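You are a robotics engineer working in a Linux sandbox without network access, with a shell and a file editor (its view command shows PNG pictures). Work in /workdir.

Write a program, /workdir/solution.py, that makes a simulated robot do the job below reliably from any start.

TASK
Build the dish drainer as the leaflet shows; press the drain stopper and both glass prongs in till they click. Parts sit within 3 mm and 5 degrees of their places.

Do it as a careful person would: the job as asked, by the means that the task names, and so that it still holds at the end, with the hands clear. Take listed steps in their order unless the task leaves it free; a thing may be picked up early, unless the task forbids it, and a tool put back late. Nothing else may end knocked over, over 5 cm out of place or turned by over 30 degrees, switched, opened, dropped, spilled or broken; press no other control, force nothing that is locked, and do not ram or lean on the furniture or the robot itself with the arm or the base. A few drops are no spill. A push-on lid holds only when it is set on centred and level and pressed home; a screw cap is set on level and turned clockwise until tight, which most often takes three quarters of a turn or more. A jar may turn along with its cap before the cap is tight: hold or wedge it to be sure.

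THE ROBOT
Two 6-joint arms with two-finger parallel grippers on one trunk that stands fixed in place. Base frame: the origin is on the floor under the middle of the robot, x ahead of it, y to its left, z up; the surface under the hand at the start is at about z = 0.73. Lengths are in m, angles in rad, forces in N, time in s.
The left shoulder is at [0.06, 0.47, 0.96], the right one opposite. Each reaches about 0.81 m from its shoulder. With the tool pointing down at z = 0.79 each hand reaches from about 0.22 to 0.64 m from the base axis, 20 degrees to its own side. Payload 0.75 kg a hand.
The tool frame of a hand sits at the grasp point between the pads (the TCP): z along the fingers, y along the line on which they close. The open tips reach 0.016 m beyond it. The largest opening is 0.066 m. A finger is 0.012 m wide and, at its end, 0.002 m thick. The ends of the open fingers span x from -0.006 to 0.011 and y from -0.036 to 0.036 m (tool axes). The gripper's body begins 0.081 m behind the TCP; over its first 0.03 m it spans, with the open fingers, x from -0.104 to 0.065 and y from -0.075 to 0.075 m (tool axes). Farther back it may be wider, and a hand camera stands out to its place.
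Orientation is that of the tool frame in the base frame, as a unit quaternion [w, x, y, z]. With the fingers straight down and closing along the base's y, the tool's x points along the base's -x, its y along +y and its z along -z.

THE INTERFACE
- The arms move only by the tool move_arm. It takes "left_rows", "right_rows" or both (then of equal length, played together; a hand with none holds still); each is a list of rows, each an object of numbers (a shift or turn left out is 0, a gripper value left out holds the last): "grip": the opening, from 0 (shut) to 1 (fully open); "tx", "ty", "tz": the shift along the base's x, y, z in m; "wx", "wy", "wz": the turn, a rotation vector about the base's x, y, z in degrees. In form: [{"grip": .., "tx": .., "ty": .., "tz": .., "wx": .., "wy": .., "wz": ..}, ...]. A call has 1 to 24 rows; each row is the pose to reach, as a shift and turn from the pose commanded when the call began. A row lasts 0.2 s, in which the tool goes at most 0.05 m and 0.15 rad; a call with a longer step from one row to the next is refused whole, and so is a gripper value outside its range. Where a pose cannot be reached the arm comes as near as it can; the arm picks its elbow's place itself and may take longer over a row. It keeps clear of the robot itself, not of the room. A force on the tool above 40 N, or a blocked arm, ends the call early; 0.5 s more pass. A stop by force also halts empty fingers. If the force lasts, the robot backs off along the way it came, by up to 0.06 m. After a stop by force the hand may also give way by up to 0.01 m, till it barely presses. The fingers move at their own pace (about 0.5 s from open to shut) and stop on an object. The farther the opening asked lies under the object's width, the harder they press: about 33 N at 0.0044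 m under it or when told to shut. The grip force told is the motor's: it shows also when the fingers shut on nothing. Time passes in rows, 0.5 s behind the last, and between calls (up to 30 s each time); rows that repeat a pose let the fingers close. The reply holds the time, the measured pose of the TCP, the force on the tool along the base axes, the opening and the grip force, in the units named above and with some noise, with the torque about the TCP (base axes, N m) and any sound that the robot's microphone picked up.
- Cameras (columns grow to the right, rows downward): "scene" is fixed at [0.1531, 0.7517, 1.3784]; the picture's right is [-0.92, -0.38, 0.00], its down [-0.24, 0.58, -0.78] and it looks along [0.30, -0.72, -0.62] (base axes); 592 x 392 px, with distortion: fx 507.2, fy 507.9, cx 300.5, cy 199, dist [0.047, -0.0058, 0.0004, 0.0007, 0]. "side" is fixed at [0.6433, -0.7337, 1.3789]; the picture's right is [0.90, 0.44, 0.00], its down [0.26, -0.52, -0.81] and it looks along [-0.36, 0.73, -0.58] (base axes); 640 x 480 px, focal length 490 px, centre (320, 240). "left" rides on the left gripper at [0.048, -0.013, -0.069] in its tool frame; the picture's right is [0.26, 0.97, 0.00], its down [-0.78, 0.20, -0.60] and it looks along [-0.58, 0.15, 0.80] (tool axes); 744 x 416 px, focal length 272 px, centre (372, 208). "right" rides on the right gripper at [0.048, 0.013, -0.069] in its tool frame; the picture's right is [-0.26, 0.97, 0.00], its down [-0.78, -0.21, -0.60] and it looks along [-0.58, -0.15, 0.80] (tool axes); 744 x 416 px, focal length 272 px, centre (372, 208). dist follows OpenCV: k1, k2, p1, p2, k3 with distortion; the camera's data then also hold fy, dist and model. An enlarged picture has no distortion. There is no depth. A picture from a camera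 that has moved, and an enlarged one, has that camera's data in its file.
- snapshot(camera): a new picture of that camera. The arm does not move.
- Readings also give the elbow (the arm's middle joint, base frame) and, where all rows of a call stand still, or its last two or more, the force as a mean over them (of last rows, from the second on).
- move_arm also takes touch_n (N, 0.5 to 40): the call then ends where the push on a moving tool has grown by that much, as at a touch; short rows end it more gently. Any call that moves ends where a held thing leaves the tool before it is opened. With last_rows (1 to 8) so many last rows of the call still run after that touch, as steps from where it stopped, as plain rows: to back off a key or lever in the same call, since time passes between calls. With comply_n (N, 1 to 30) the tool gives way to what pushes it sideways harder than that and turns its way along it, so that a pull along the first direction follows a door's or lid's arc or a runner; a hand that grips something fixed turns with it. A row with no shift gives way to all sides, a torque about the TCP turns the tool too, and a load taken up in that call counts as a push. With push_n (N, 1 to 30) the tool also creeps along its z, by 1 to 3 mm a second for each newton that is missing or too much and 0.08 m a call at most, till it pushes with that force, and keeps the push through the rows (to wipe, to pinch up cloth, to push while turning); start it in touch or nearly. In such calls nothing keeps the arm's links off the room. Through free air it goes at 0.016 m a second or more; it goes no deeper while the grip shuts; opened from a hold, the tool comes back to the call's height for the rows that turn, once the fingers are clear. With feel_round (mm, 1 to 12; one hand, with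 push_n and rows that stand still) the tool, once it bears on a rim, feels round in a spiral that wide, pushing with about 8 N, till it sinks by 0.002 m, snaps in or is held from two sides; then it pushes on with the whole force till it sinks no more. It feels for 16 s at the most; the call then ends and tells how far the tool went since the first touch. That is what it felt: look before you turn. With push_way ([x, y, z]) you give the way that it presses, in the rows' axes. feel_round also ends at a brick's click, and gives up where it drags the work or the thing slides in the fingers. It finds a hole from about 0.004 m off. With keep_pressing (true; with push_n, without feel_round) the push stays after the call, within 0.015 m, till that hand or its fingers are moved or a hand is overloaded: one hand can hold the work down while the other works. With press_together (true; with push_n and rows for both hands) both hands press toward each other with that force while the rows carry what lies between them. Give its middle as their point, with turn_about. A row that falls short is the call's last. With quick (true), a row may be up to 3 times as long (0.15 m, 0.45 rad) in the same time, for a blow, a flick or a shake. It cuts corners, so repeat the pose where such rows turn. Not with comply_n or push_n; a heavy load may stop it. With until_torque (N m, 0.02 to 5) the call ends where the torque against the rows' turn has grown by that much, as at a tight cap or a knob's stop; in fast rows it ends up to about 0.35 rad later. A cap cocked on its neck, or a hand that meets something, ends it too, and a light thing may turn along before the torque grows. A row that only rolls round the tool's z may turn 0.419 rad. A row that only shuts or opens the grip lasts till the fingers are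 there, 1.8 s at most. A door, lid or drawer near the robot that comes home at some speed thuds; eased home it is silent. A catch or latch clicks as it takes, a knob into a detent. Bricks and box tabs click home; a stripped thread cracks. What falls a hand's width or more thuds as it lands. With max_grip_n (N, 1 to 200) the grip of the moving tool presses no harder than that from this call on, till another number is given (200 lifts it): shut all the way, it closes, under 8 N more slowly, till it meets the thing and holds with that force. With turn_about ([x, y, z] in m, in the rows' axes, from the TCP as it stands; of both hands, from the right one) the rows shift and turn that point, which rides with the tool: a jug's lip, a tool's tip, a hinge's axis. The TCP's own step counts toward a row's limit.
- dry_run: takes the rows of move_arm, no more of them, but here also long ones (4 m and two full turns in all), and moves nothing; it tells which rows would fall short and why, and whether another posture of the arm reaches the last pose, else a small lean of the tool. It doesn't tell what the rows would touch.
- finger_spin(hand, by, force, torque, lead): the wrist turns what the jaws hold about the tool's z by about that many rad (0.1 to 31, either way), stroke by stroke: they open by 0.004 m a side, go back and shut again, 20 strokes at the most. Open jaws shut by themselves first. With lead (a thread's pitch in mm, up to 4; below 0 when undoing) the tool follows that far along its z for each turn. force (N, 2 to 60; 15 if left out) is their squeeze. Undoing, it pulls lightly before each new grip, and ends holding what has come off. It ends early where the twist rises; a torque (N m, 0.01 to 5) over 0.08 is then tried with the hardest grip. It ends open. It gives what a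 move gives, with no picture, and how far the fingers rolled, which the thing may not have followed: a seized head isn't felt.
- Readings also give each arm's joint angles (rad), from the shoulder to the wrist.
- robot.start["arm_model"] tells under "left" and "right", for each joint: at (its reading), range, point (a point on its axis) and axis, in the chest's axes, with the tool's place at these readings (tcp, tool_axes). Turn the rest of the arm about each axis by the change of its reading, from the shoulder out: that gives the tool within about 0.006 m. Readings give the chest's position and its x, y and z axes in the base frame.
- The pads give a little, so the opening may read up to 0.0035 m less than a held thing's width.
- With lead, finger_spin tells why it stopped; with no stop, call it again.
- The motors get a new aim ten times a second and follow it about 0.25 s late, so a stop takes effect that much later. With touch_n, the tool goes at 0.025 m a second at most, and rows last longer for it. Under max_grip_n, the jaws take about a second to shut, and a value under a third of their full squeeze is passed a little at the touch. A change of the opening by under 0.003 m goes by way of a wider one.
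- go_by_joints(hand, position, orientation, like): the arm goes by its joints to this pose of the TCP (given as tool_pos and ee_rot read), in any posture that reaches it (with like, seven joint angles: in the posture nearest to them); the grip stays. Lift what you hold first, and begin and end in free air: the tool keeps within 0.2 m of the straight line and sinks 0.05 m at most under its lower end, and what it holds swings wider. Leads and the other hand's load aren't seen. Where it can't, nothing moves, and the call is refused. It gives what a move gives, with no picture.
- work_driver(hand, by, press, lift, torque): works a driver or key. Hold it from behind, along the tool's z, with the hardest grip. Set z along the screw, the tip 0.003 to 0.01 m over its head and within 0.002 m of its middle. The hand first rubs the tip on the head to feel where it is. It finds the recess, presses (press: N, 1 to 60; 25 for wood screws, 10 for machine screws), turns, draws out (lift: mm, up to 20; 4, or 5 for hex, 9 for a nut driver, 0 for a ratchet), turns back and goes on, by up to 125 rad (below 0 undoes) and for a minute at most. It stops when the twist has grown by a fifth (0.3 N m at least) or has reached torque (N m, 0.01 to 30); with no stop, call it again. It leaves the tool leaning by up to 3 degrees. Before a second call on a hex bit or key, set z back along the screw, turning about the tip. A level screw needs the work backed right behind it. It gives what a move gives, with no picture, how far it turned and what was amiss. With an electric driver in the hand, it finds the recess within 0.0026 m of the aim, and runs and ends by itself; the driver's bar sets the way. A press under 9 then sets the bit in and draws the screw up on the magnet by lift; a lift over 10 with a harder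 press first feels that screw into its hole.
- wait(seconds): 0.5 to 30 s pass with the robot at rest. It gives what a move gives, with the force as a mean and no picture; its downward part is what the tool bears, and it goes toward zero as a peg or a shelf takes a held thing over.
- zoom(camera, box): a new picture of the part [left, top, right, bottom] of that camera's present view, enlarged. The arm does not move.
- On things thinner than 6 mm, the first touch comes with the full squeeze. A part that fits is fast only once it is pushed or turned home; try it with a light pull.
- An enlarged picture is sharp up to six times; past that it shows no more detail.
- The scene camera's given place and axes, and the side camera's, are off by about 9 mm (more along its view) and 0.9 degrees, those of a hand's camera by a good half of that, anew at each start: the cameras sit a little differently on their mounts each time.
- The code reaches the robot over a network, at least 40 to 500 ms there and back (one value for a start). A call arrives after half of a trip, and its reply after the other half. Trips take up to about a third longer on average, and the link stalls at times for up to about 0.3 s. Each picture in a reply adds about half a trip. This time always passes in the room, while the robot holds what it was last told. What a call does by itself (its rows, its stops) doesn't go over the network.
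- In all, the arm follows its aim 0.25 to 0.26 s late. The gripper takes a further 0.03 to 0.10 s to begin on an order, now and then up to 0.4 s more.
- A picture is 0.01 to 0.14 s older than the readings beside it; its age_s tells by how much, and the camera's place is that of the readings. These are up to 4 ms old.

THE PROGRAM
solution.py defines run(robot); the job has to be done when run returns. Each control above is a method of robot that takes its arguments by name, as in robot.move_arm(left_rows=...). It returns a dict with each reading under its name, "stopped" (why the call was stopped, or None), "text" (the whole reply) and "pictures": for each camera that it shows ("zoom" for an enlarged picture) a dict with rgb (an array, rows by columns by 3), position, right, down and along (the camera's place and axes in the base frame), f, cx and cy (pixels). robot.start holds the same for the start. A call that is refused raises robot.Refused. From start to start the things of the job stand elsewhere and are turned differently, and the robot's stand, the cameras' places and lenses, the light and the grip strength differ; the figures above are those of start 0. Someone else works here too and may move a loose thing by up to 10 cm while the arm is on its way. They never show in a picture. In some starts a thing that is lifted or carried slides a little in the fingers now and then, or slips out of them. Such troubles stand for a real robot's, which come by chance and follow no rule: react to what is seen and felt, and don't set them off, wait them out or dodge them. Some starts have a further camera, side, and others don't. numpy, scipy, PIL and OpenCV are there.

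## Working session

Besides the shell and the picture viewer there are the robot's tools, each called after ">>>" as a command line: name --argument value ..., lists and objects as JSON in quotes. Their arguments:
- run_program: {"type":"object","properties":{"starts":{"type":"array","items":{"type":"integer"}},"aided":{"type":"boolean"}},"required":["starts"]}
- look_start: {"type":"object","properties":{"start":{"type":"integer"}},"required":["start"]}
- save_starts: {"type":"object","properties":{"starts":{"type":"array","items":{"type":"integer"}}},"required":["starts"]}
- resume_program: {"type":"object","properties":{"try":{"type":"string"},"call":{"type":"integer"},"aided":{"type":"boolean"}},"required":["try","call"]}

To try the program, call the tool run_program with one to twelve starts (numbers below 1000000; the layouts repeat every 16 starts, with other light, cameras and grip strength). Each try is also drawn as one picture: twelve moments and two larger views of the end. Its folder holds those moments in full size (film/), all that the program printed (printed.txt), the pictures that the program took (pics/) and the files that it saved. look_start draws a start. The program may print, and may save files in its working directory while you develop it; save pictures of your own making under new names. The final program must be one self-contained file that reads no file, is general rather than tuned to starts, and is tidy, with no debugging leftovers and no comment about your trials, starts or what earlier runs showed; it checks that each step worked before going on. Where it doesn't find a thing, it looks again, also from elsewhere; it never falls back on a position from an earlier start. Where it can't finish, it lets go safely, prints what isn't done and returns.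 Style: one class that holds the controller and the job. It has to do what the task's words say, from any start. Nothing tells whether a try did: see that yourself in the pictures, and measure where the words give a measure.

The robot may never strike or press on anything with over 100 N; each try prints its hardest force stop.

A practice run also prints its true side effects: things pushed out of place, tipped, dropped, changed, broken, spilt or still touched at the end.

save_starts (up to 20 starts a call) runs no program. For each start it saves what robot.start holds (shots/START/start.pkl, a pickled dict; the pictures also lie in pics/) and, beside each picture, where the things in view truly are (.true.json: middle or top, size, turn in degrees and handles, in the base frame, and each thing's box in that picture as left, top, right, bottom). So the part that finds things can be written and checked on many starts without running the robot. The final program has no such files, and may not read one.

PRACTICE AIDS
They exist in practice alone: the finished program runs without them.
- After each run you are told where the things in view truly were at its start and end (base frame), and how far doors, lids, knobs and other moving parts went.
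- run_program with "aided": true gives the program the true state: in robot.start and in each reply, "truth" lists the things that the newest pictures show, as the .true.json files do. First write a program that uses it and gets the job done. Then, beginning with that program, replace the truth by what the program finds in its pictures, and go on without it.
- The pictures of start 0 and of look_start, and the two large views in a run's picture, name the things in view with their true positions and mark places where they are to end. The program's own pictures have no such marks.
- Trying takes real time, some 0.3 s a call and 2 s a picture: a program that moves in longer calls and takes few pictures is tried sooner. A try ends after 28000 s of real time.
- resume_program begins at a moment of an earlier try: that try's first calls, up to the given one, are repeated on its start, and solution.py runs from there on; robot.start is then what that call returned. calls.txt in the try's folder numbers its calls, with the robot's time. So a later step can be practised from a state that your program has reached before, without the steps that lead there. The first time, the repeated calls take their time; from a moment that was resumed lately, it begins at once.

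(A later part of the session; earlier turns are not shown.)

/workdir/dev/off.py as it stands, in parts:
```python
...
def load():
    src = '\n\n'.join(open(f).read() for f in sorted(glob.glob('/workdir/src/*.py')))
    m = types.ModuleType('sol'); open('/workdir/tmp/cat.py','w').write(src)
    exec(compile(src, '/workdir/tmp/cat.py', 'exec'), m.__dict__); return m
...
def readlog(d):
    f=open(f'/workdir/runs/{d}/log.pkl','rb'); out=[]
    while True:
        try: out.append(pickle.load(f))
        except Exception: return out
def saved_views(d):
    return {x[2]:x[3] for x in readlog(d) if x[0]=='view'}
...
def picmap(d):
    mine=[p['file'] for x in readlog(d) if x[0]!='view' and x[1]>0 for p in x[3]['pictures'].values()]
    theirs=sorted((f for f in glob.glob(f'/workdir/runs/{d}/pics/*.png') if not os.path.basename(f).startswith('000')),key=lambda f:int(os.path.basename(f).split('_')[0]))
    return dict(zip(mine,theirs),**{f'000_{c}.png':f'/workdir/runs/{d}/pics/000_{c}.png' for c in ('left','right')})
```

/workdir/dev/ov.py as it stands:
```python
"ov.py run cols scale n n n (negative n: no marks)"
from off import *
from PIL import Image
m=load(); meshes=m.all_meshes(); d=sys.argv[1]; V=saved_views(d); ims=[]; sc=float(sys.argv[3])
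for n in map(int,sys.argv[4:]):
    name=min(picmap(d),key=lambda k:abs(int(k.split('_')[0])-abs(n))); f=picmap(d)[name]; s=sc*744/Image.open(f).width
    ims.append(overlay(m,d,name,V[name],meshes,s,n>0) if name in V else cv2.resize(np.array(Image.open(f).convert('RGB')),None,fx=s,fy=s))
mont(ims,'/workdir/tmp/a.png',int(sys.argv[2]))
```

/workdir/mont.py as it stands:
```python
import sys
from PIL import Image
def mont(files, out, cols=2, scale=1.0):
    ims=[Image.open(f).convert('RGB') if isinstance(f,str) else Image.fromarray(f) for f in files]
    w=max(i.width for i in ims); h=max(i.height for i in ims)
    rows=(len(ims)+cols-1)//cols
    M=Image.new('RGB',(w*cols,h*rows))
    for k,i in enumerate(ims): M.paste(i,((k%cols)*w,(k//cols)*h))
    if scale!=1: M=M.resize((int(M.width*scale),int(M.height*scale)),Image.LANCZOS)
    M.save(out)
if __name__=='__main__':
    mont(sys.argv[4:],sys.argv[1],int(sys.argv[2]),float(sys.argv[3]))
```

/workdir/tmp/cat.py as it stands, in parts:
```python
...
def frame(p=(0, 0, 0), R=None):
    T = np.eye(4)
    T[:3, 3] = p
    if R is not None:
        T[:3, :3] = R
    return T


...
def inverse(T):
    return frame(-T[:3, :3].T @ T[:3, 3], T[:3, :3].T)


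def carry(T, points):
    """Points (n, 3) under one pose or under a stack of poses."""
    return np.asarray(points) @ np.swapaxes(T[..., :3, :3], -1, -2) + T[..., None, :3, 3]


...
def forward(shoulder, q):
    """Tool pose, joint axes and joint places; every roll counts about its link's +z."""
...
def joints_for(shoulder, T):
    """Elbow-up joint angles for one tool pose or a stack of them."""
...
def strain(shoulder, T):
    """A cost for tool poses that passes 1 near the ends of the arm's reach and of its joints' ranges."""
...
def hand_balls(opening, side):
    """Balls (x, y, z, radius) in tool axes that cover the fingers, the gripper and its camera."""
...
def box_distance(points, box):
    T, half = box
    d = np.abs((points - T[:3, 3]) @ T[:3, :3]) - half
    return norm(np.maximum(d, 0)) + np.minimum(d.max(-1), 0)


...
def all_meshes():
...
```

```bash
cd /workdir/dev; cat > t50.py <<'E'
from off import *
m=load(); M=m.all_meshes(); d=sys.argv[1]; V=saved_views(d)
for f in sys.argv[2:]:
    v=V[f]; C=m.inverse(v['W']); name=v['arm']; k=int(name=='right')
    T=C@v['fingers'][k][1]@m.frame((0,0,0.028)); print(T.round(3))
    L=[x for x in readlog(d) if x[0]!='view']; st=L[0][3]; sh=np.add(st['arm_model'][name]['point'][1],st['chest position'])
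    q=m.joints_for(sh,T); _,_,places=m.forward(sh,q); print(q.round(2),places[2:4].round(3),m.strain(sh,T))
    fore=np.linspace(places[2],places[3],7)
    hb=m.hand_balls(0.036,1-2*k); cen=m.carry(T,hb[:,:3]); print('table',(cen[:,2]-hb[:,3]-.73).round(3)[24:].min())
    for k,P,_ in v['things']:
        box=(C@P@m.frame(M[k].middle),M[k].half)
        d1=m.box_distance(cen,box)-hb[:,3]; d2=m.box_distance(fore,box)-0.045
        if min(d1.min(),d2.min())<0.05: print(k,d1.min().round(4),(hb[d1.argmin()]*1e3).round(),d2.min().round(4))
E
python3 t50.py 026_start45 040_right.png 050_right.png; head -9 ../runs/026_start45/log.txt | cut -c1-100
```

```text
[[ 0.558  0.539 -0.631  0.449]
 [ 0.596 -0.789 -0.146 -0.49 ]
 [-0.577 -0.295 -0.762  0.775]
 [ 0.     0.     0.     1.   ]]
[ 0.02  0.89  1.3  -0.14  1.65  2.5 ] [[ 0.331 -0.465  1.102]
 [ 0.575 -0.46   0.928]] 0.38314379110773467
table 0.05
stopper 0.0079 [ 0. 19. 14.  2.] 0.1745
cup 0.0193 [ 52.  15. -73.  17.] 0.0614
[[ 0.764  0.522 -0.379  0.434]
 [ 0.6   -0.791  0.118 -0.493]
 [-0.238 -0.318 -0.918  0.762]
 [ 0.     0.     0.     1.   ]]
[-0.1   0.69  1.65  0.08  1.21  2.37] [[ 0.295 -0.495  1.154]
 [ 0.509 -0.517  0.946]] 0.1936897170271186
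table 0.065
stopper 0.0009 [  7. -19.  14.   2.] 0.1513
cup 0.0482 [ 52.  15. -73.  17.] 0.1053
12 14s find base True [0.540 -0.066 0.731] -90 table 
12 14s find hoop holder True [0.552 0.264 0.731] 83 table 
12 14s find prong holder True [0.594 -0.308 0.731] 89 table 
12 14s find divider rack True [0.477 -0.312 0.731] 117 table 
12 14s find rail True [0.366 -0.002 0.731] 65 table err [-0.2 0.5 0.0] tilt 0.0/0
12 14s find rail True [0.364 -0.305 0.731] 91 table err [0.6 -0.4 0.0] tilt 0.0/0
12 14s find stopper True [0.421 -0.494 0.731] 36 table err [0.5 -1.2 0.5] tilt 0.0/0
12 14s find cup True [0.596 -0.422 0.731] 105 table err [2.8 -1.4 -0.0] tilt 0.0/0
12 14s PICK stopper R0/0 real 27
```

```bash
cd /workdir/dev; cat > t54.py <<'E'
from off import *
last=None
for x in readlog(sys.argv[1]):
    if x[0]=='view': continue
    for t in x[3].get('truth') or []:
        if t['name']==sys.argv[2] and (t['centre'],t['yaw'])!=last: last=(t['centre'],t['yaw']); print(x[1],last,t['tilt'])
        elif t['name']==sys.argv[2]: print(x[1],end=' ')
E
python3 t54.py 026_start45 'cutlery cup' | cut -c1-200; ls ../runs/026_start45/film; python3 ov.py 026_start45 2 1.0 36 40 50 59
```

```text
0 ([0.595, -0.423, 0.775], -75.0) 0
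1 2 3 4 5 6 7 8 9 10 11 12 13 14 15 16 17 18 19 20 21 22 23 ([0.597, -0.423, 0.775], -75.0) 0
24 ([0.598, -0.423, 0.775], -75.0) 0
25 26 27 28 29 30 31 32 33 34 35 36 37 38 39 ([0.584, -0.426, 0.784], -75.0) 14
40 ([0.584, -0.426, 0.784], -74.0) 14
41 ([0.566, -0.442, 0.787], -75.0) 17
42 ([0.561, -0.441, 0.788], -76.0) 23
43 ([0.561, -0.441, 0.789], -76.0) 23
44 45 46 ([0.557, -0.45, 0.775], -85.0) 0
47 48 49 50 51 52 53 54 55 56 57 ([0.558, -0.45, 0.775], -85.0) 0
58 59 60 61 62 63 64 65 66 67 68 69 70 71 72 73 74 75 76 77 78 79 80 81 82 83 84 85 86 87 88 89 90 91 92 93 94 95 96 97 98 99 100 101 102 103 104 105 106 107 108 109 110 111 112 113 114 115 116 117 11
00_0s.png
01_25s.png
02_42s.png
03_71s.png
04_90s.png
05_108s.png
06_122s.png
07_149s.png
08_179s.png
09_214s.png
10_257s.png
11_297s.png
```

View /workdir/tmp/a.png

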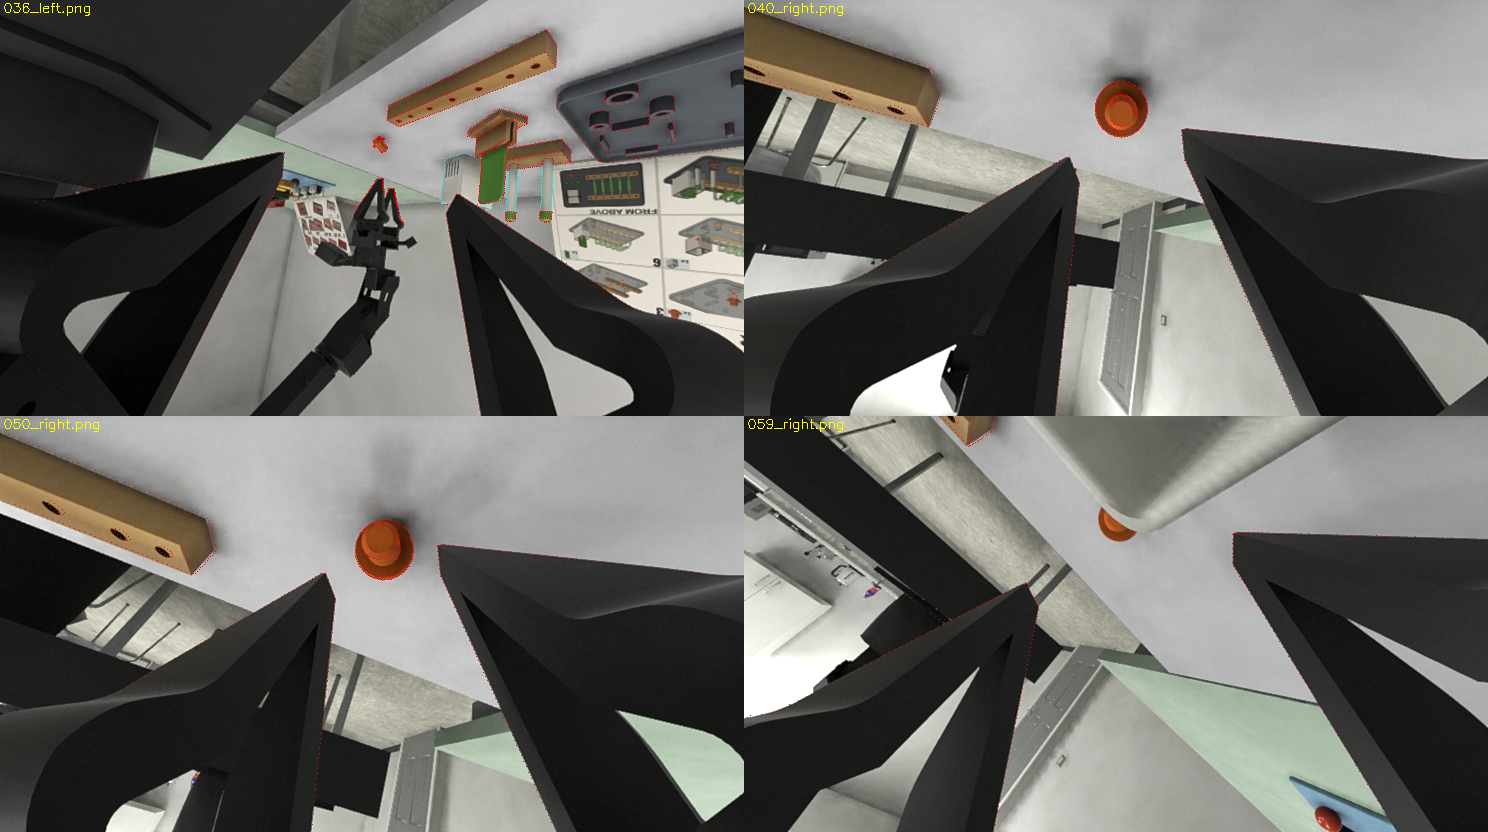

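```bash
cd /workdir/dev; cat > t55.py <<'E'
from off import *
from PIL import Image
m=load(); M=m.all_meshes(); d='026_start45'; V=saved_views(d)
v=V['040_right.png']; C=m.inverse(v['W']); hb=m.hand_balls(0.036,-1)
P=[P for k,P,_ in v['things'] if k=='cup'][0]; box=(C@P@m.frame(M['cup'].middle),M['cup'].half)
for s in (-0.052,-0.04,-0.03,-0.02,-0.01,0,0.014,0.028):
    T=C@v['fingers'][1][1]@m.frame((0,0,s)); d1=m.box_distance(m.carry(T,hb[:,:3]),box)-hb[:,3]; print(s,d1.min().round(4),hb[d1.argmin()], (1e3*m.carry(m.inverse(T)@C@P,M['cup'].corners[1::2])).round().tolist())
ims=[]
for f in ('036_left.png','030_left.png','086_left.png','106_left.png'):
    v=V[f]; im=np.array(Image.open(picmap(d)[f]).convert('RGB')); o,T=v['fingers'][1]; hb=m.hand_balls(o,-1); X=m.carry(T,hb[:,:3]); uv=v['centre']+v['f']*X[:,:2]/X[:,2:]
    c=uv.mean(0); h=np.abs(uv-c).max()*1.3; k=300/h
    im=cv2.warpAffine(im,np.array([[k,0,300-k*c[0]],[0,k,300-k*c[1]]]),(600,600),flags=cv2.INTER_CUBIC); im=(255*(im/255.)**0.6).astype('u1')
    for p,r,z in zip((uv-c)*k+300,hb[:,3],X[:,2]): cv2.circle(im,tuple(p.astype(int).tolist()),int(k*r*v['f']/z),(255,0,0),1)
    ims.append(im)
mont(ims,'/workdir/tmp/a.png',2)
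E
python3 t55.py
```

```text
-0.052 0.0193 [ 0.052  0.015 -0.073  0.017] [[118.0, 52.0, -90.0], [60.0, 26.0, -35.0], [142.0, 1.0, -88.0], [84.0, -25.0, -34.0]]
-0.04 0.0101 [ 0.052  0.015 -0.073  0.017] [[118.0, 52.0, -102.0], [60.0, 26.0, -47.0], [142.0, 1.0, -100.0], [84.0, -25.0, -46.0]]
-0.03 0.0025 [ 0.052  0.015 -0.073  0.017] [[118.0, 52.0, -112.0], [60.0, 26.0, -57.0], [142.0, 1.0, -110.0], [84.0, -25.0, -56.0]]
-0.02 -0.004 [ 0.052  0.015 -0.073  0.017] [[118.0, 52.0, -122.0], [60.0, 26.0, -67.0], [142.0, 1.0, -120.0], [84.0, -25.0, -66.0]]
-0.01 -0.0046 [ 0.052  0.015 -0.073  0.017] [[118.0, 52.0, -132.0], [60.0, 26.0, -77.0], [142.0, 1.0, -130.0], [84.0, -25.0, -76.0]]
0 0.0011 [ 0.052  0.015 -0.073  0.017] [[118.0, 52.0, -142.0], [60.0, 26.0, -87.0], [142.0, 1.0, -140.0], [84.0, -25.0, -86.0]]
0.014 0.0102 [ 0.052  0.015 -0.073  0.017] [[118.0, 52.0, -156.0], [60.0, 26.0, -101.0], [142.0, 1.0, -154.0], [84.0, -25.0, -100.0]]
0.028 0.0193 [ 0.052  0.015 -0.073  0.017] [[118.0, 52.0, -170.0], [60.0, 26.0, -115.0], [142.0, 1.0, -168.0], [84.0, -25.0, -114.0]]
```

View /workdir/tmp/a.png

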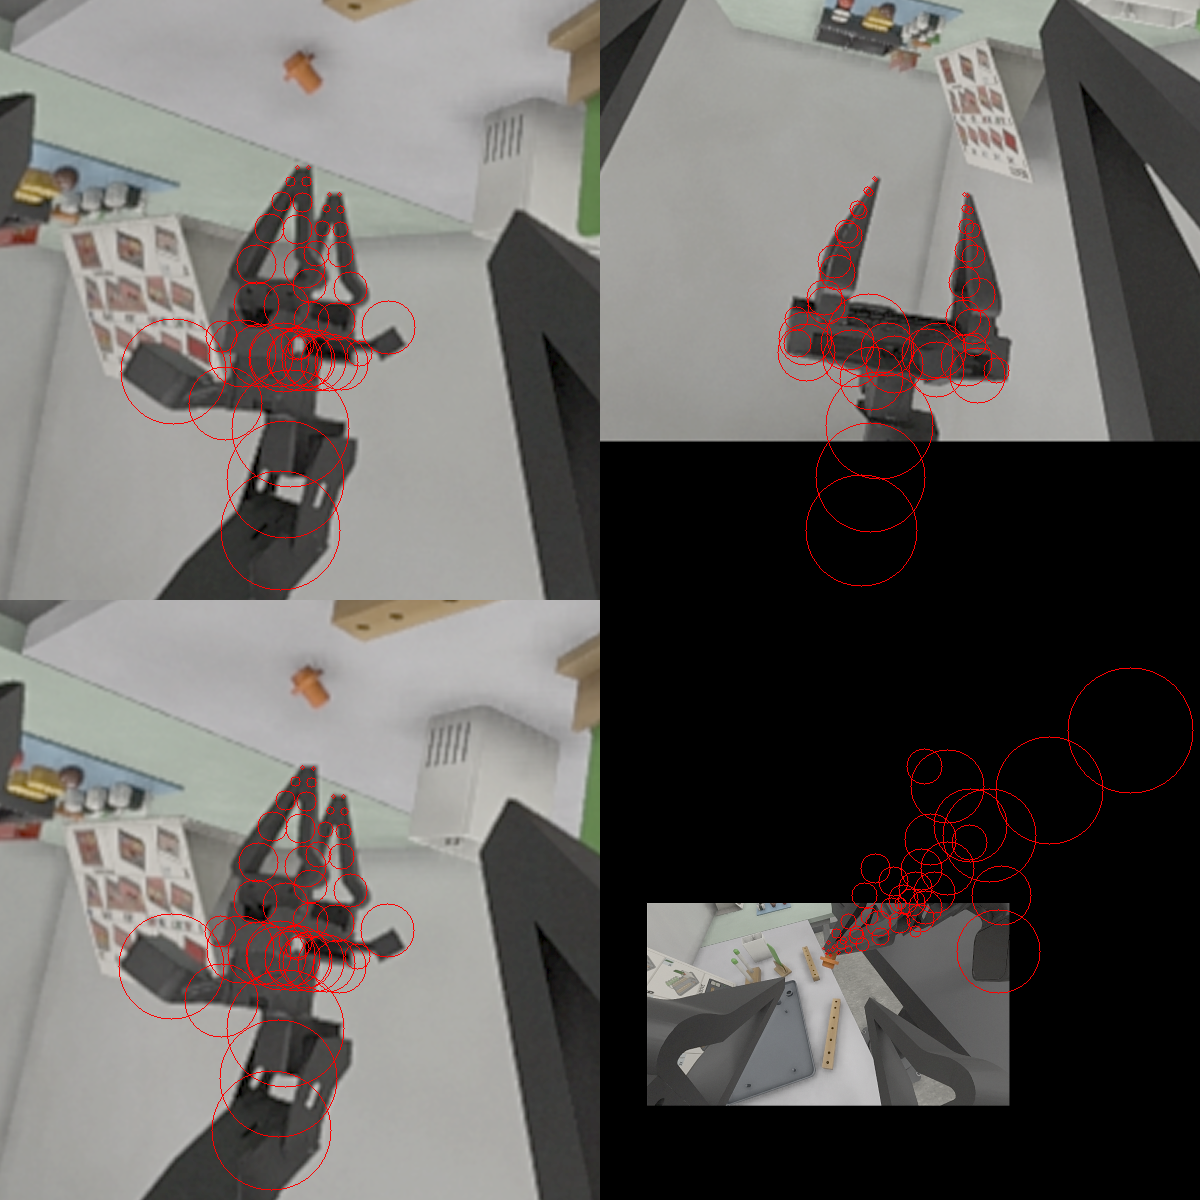

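```bash
cd /workdir; ls; cat mk.sh; cat dev/wrap.py; wc -l src/*.py
```

```text
dev
mk.sh
mont.py
pics
runs
shots
solution.py
src
start0
tmp
#!/bin/sh
# mk.sh [final]
cd /workdir
python3 - "$1" <<'PY'
import glob,sys
parts=[open(f).read().strip('\n') for f in sorted(glob.glob('src/*.py'))]
out=parts[0]
for p in parts[1:]: out+=('\n\n' if p.startswith(' ') else '\n\n\n')+p
out+='\n'
if sys.argv[1]!='final': out+=open('dev/wrap.py').read()
open('solution.py','w').write(out); compile(out,'solution.py','exec')
PY


# ================= development wrapper =================
import pickle as _pk, time as _tm, traceback as _tb
DROPS = [('stopper',)]; STOP_AT = 1
class _Robot:
    def __init__(s, r):
        s.r, s.start, s.Refused, s.n, s.t, s.truth = r, r.start, r.Refused, 0, 0, r.start.get('truth')
        s.f = open('log.pkl', 'wb'); s.txt = open('log.txt', 'w'); s.t0 = _tm.time(); s.keep('start', {}, r.start)
    def keep(s, name, k, r):
        for cam, p in r['pictures'].items(): p['file'] = '%03d_%s.png' % (s.n, cam)
        s.dump((name, s.n, k, dict(r, pictures={c: {a: b for a, b in p.items() if a != 'rgb'} for c, p in r['pictures'].items()})))
    def dump(s, x): _pk.dump(x, s.f); s.f.flush()
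    def say(s, *a): print('%d %.0fs' % (s.n, s.t), *a, file=s.txt, flush=True)
    def __getattr__(s, name):
        def call(**k):
            r = getattr(s.r, name)(**k); s.n += 1; s.t = r.get('time_s', s.t); s.keep(name, k, r)
            if r['pictures']: s.truth = r.get('truth')
            if r['stopped'] or r.get('heard') or any('reach' in x for x in r): s.say('  !!', r['stopped'], r.get('heard'), [(x, v) for x, v in r.items() if 'reach' in x])
            return r
        return call
def _f(v, k=1e3, d=1): return '[' + ' '.join('%.*f' % (d, x * k) for x in np.ravel(v)) + ']'
def _g(g): return _f(g[:3]) + _f(g[3:], 1 / DEG)
def yaw_of(T): return np.arctan2(T[1, 0], T[0, 0])
class _Dev(DrainerBuilder):
    plan = None
    def take_readings(s, reply):
        super().take_readings(reply)
        for arm in s.arms: arm.force = np.array(reply[arm.name + '_force'])
    def new_view(s, arm, picture, blur=1.0):
        v = super().new_view(arm, picture, blur); v.file = picture['file']; return v
    def fit(s, view, thing, *a, **k):
        r = super().fit(view, thing, *a, **k)
        if r[1]: s.fits = getattr(s, 'fits', [])[-40:] + ['%s%s:%.2f/%d' % (thing.kind[:2], view.file[-6], *r)]
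        return r
    def keep_views(s, views):
        for v in views:
            W = inverse(s.pose(v.camera, v))
            s.robot.dump(('view', s.robot.n, v.file, dict(f=v.f, centre=v.centre, size=v.size, W=W, arm=v.arm.name,
                things=[(t.kind, W @ s.pose(t, v), t.parent.kind) for t in s.located()], fingers=[(a.opening, W @ s.pose(a, v)) for a in s.arms])))
    def find(s, thing, views, *a, **k):
        s.fits = []; r = super().find(thing, views, *a, **k); s.keep_views(views)
        s.robot.say('find', thing.kind, r, *((_f(s.pose(thing)[:3, 3], 1, 3), '%.0f' % (yaw_of(s.pose(thing)) / DEG), thing.parent.kind, s.true_state(thing) if thing.kind in HOLDS and s.base.parent else '') if r else s.fits[:12])); return r
    def confirm(s, thing, views, *a, **k):
        s.fits = []; root = s.root(thing); T = s.pose(root)
        try: super().confirm(thing, views, *a, **k)
        finally:
            s.keep_views(views); s.robot.say('  confirm', thing.kind, bool(root.parent), _g(gap(T, s.pose(root))), *s.fits[:14]); s.fits = []
    def measure_held(s, arm, views):
        s.fits = []; H = s.in_hand(arm)
        try: super().measure_held(arm, views)
        finally:
            s.keep_views(views); s.robot.say('  held', s.state() if s.plan else '', *s.fits, 'inhand', _g(gap(H, s.in_hand(arm))), s.true_state(arm.held)); s.fits = []
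    def state(s):
        return _g(gap(s.seat_pose(s.plan.seat) @ s.plan.spin, s.pose(s.plan.part)))
    def true_state(s, part):
        tr = s.robot.truth or []; name = dict(rail='drainer rail', hoop='plate hoop', cup='cutlery cup', divider='cup divider', prong='glass prong', stopper='drain stopper')[part.kind]
        B = [t for t in tr if t['name'] == 'drainer base']; c = s.box(part)[0][:3, 3]; P = [t for t in tr if t['name'] == name and norm(c - t['centre']) < 0.025]
        if not P: return ''
        P = min(P, key=lambda t: norm(c - t['centre']))
        return 'err ' + _f(c - P['centre'] - ((s.pose(s.base) @ [.001, 0, .012, 1])[:3] - B[0]['centre'] if B else 0)) + ' tilt %.1f/%s' % (np.arccos(min(1, s.pose(part)[2, 2])) / DEG, P['tilt'])
    def steer(s, arm, goal, *a, **k):
        super().steer(arm, goal, *a, **k)
        s.robot.say('    steer', s.state() if arm.held and s.plan else _g(gap(goal, s.pose(arm))), 'push', k.get('push'), 'F', _f(arm.force, 1, 0))
    def watch(s, arm, points, *a, **k):
        r = super().watch(arm, points, *a, **k); s.robot.say('  watch', arm.name, r, 'cam-target', _f(s.pose(arm.camera)[:3, 3] - points.mean(0), d=0)); return r
    def set_grip(s, arm, opening):
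        super().set_grip(arm, opening); s.robot.say('  grip %.4f' % opening, arm.opening)
    def desc(s, g):
        T = g.tool @ frame(PAD); return '%s %s%d/%d' % (g.part.kind, g.arm.name[0].upper(), round(np.arccos(-T[2, 2]) / DEG), round(1e3 * norm(T[:2, 3])))
    def pick(s, grip, seat):
        s.robot.say('PICK', s.desc(grip), 'real %.0f' % (_tm.time() - s.robot.t0)); super().pick(grip, seat)
    def change_hands(s, grip, meeting):
        s.robot.say('PASS', s.desc(grip)); super().change_hands(grip, meeting)
    def place(s, plan):
        s.plan = plan; s.robot.say('PLACE', plan.part.kind, plan.arm.name, _f(plan.seat.rel[:3, 3], d=0))
        try: return super().place(plan)
        finally: s.plan = None
    def sink(s, plan):
        r = super().sink(plan)
        if not r: s.robot.say('STUCK', s.state())
        return r
    def shows(s, part, views):
        s.fits = []; r = super().shows(part, views); s.keep_views(views)
        if not r: s.robot.say('UNSEEN', part.kind, *s.fits)
        return r
    def sits(s, part, seat):
        r = super().sits(part, seat); s.robot.say('END', part.kind, r, *s.fits, _f(s.offset(part, seat)), s.true_state(part)); return r
    def tops(s):
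        s.robot.say('TOPS', _f([carry(inverse(s.seat_pose(h.seat)) @ s.pose(h), [HOOP_TOP])[0, 0] for h in s.fitted('hoop')]), _f([s.x[h.slot][0] for h in s.fitted('rail')]), _f([s.x[h.slot][5] for h in s.fitted('hoop')], 1 / DEG))
    def right_hoop(s, hoops):
        s.tops(); s.robot.say('STRAIGHT'); super().right_hoop(hoops)
    def wiggle(s, arm, seat):
        T = s.pose(arm) @ frame(PAD); super().wiggle(arm, seat); s.robot.say('  WIGGLE', _g(gap(T, s.pose(arm) @ frame(PAD))), '%.1f' % (1e3 * carry(inverse(s.seat_pose(seat)) @ s.pose(arm), [PAD])[0, 0]), arm.opening)
    def review(s):
        s.robot.say('REVIEW'); super().review()
        if s.finished: s.tops()
    def advance(s):
        if STOP_AT and len(s.waiting()) <= 12 - STOP_AT: s.finished = True; return
        try: super().advance()
        except RuntimeError as e: s.robot.say('FAILED', e); raise
    drops = None
    def lift(s, arm):
        if s.drops is None: s.drops = list(DROPS[int(round(1e4 * norm(np.array(s.robot.start['left_tool_pos'])))) % len(DROPS)])
        if arm.held.kind not in s.drops: return super().lift(arm)
        s.drops.remove(arm.held.kind); s.robot.say('TESTDROP', arm.held.kind)
        s.line(arm, raised(s.pose(arm), dict(hoop=0.06, divider=0.06).get(arm.held.kind, 0.04)), 0.007)
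        if arm.held.kind == 'stopper': s.line(arm, s.pose(arm) @ frame(R=rot((0, 0.6 * np.sign(s.pose(arm)[2, 0] + 0.1), 0))))
        if arm.held.kind in ('hoop', 'divider'): s.line(arm, frame((0.004, 0.004, 0)) @ s.pose(arm))
        s.lose(arm.held); s.line(arm, raised(s.pose(arm), 0.04), 0.007, opening=arm.opening + 6 * MM); raise RuntimeError('test drop')
    def slide_base(s, slide):
        T = s.pose(s.base); s.robot.say('SLIDE', slide.arm.name[0].upper(), _f(slide.stops[-1][:2], d=0), 'at', _f(slide.tool[:3, 3]))
        super().slide_base(slide); s.robot.say('END slid', _g(gap(T, s.pose(s.base))))
def run(robot):
    r = _Robot(robot)
    try: _Dev(r).build()
    except Exception: r.say(_tb.format_exc()); print(_tb.format_exc()[-600:])
    r.say('FINISHED real %.0f cpu %.0f' % (_tm.time() - r.t0, _tm.process_time()))
   433 src/a_geo.py
   187 src/b_vis.py
   435 src/c_est.py
   245 src/d_move.py
   208 src/e_plan.py
   490 src/f_job.py
  1998 total
```

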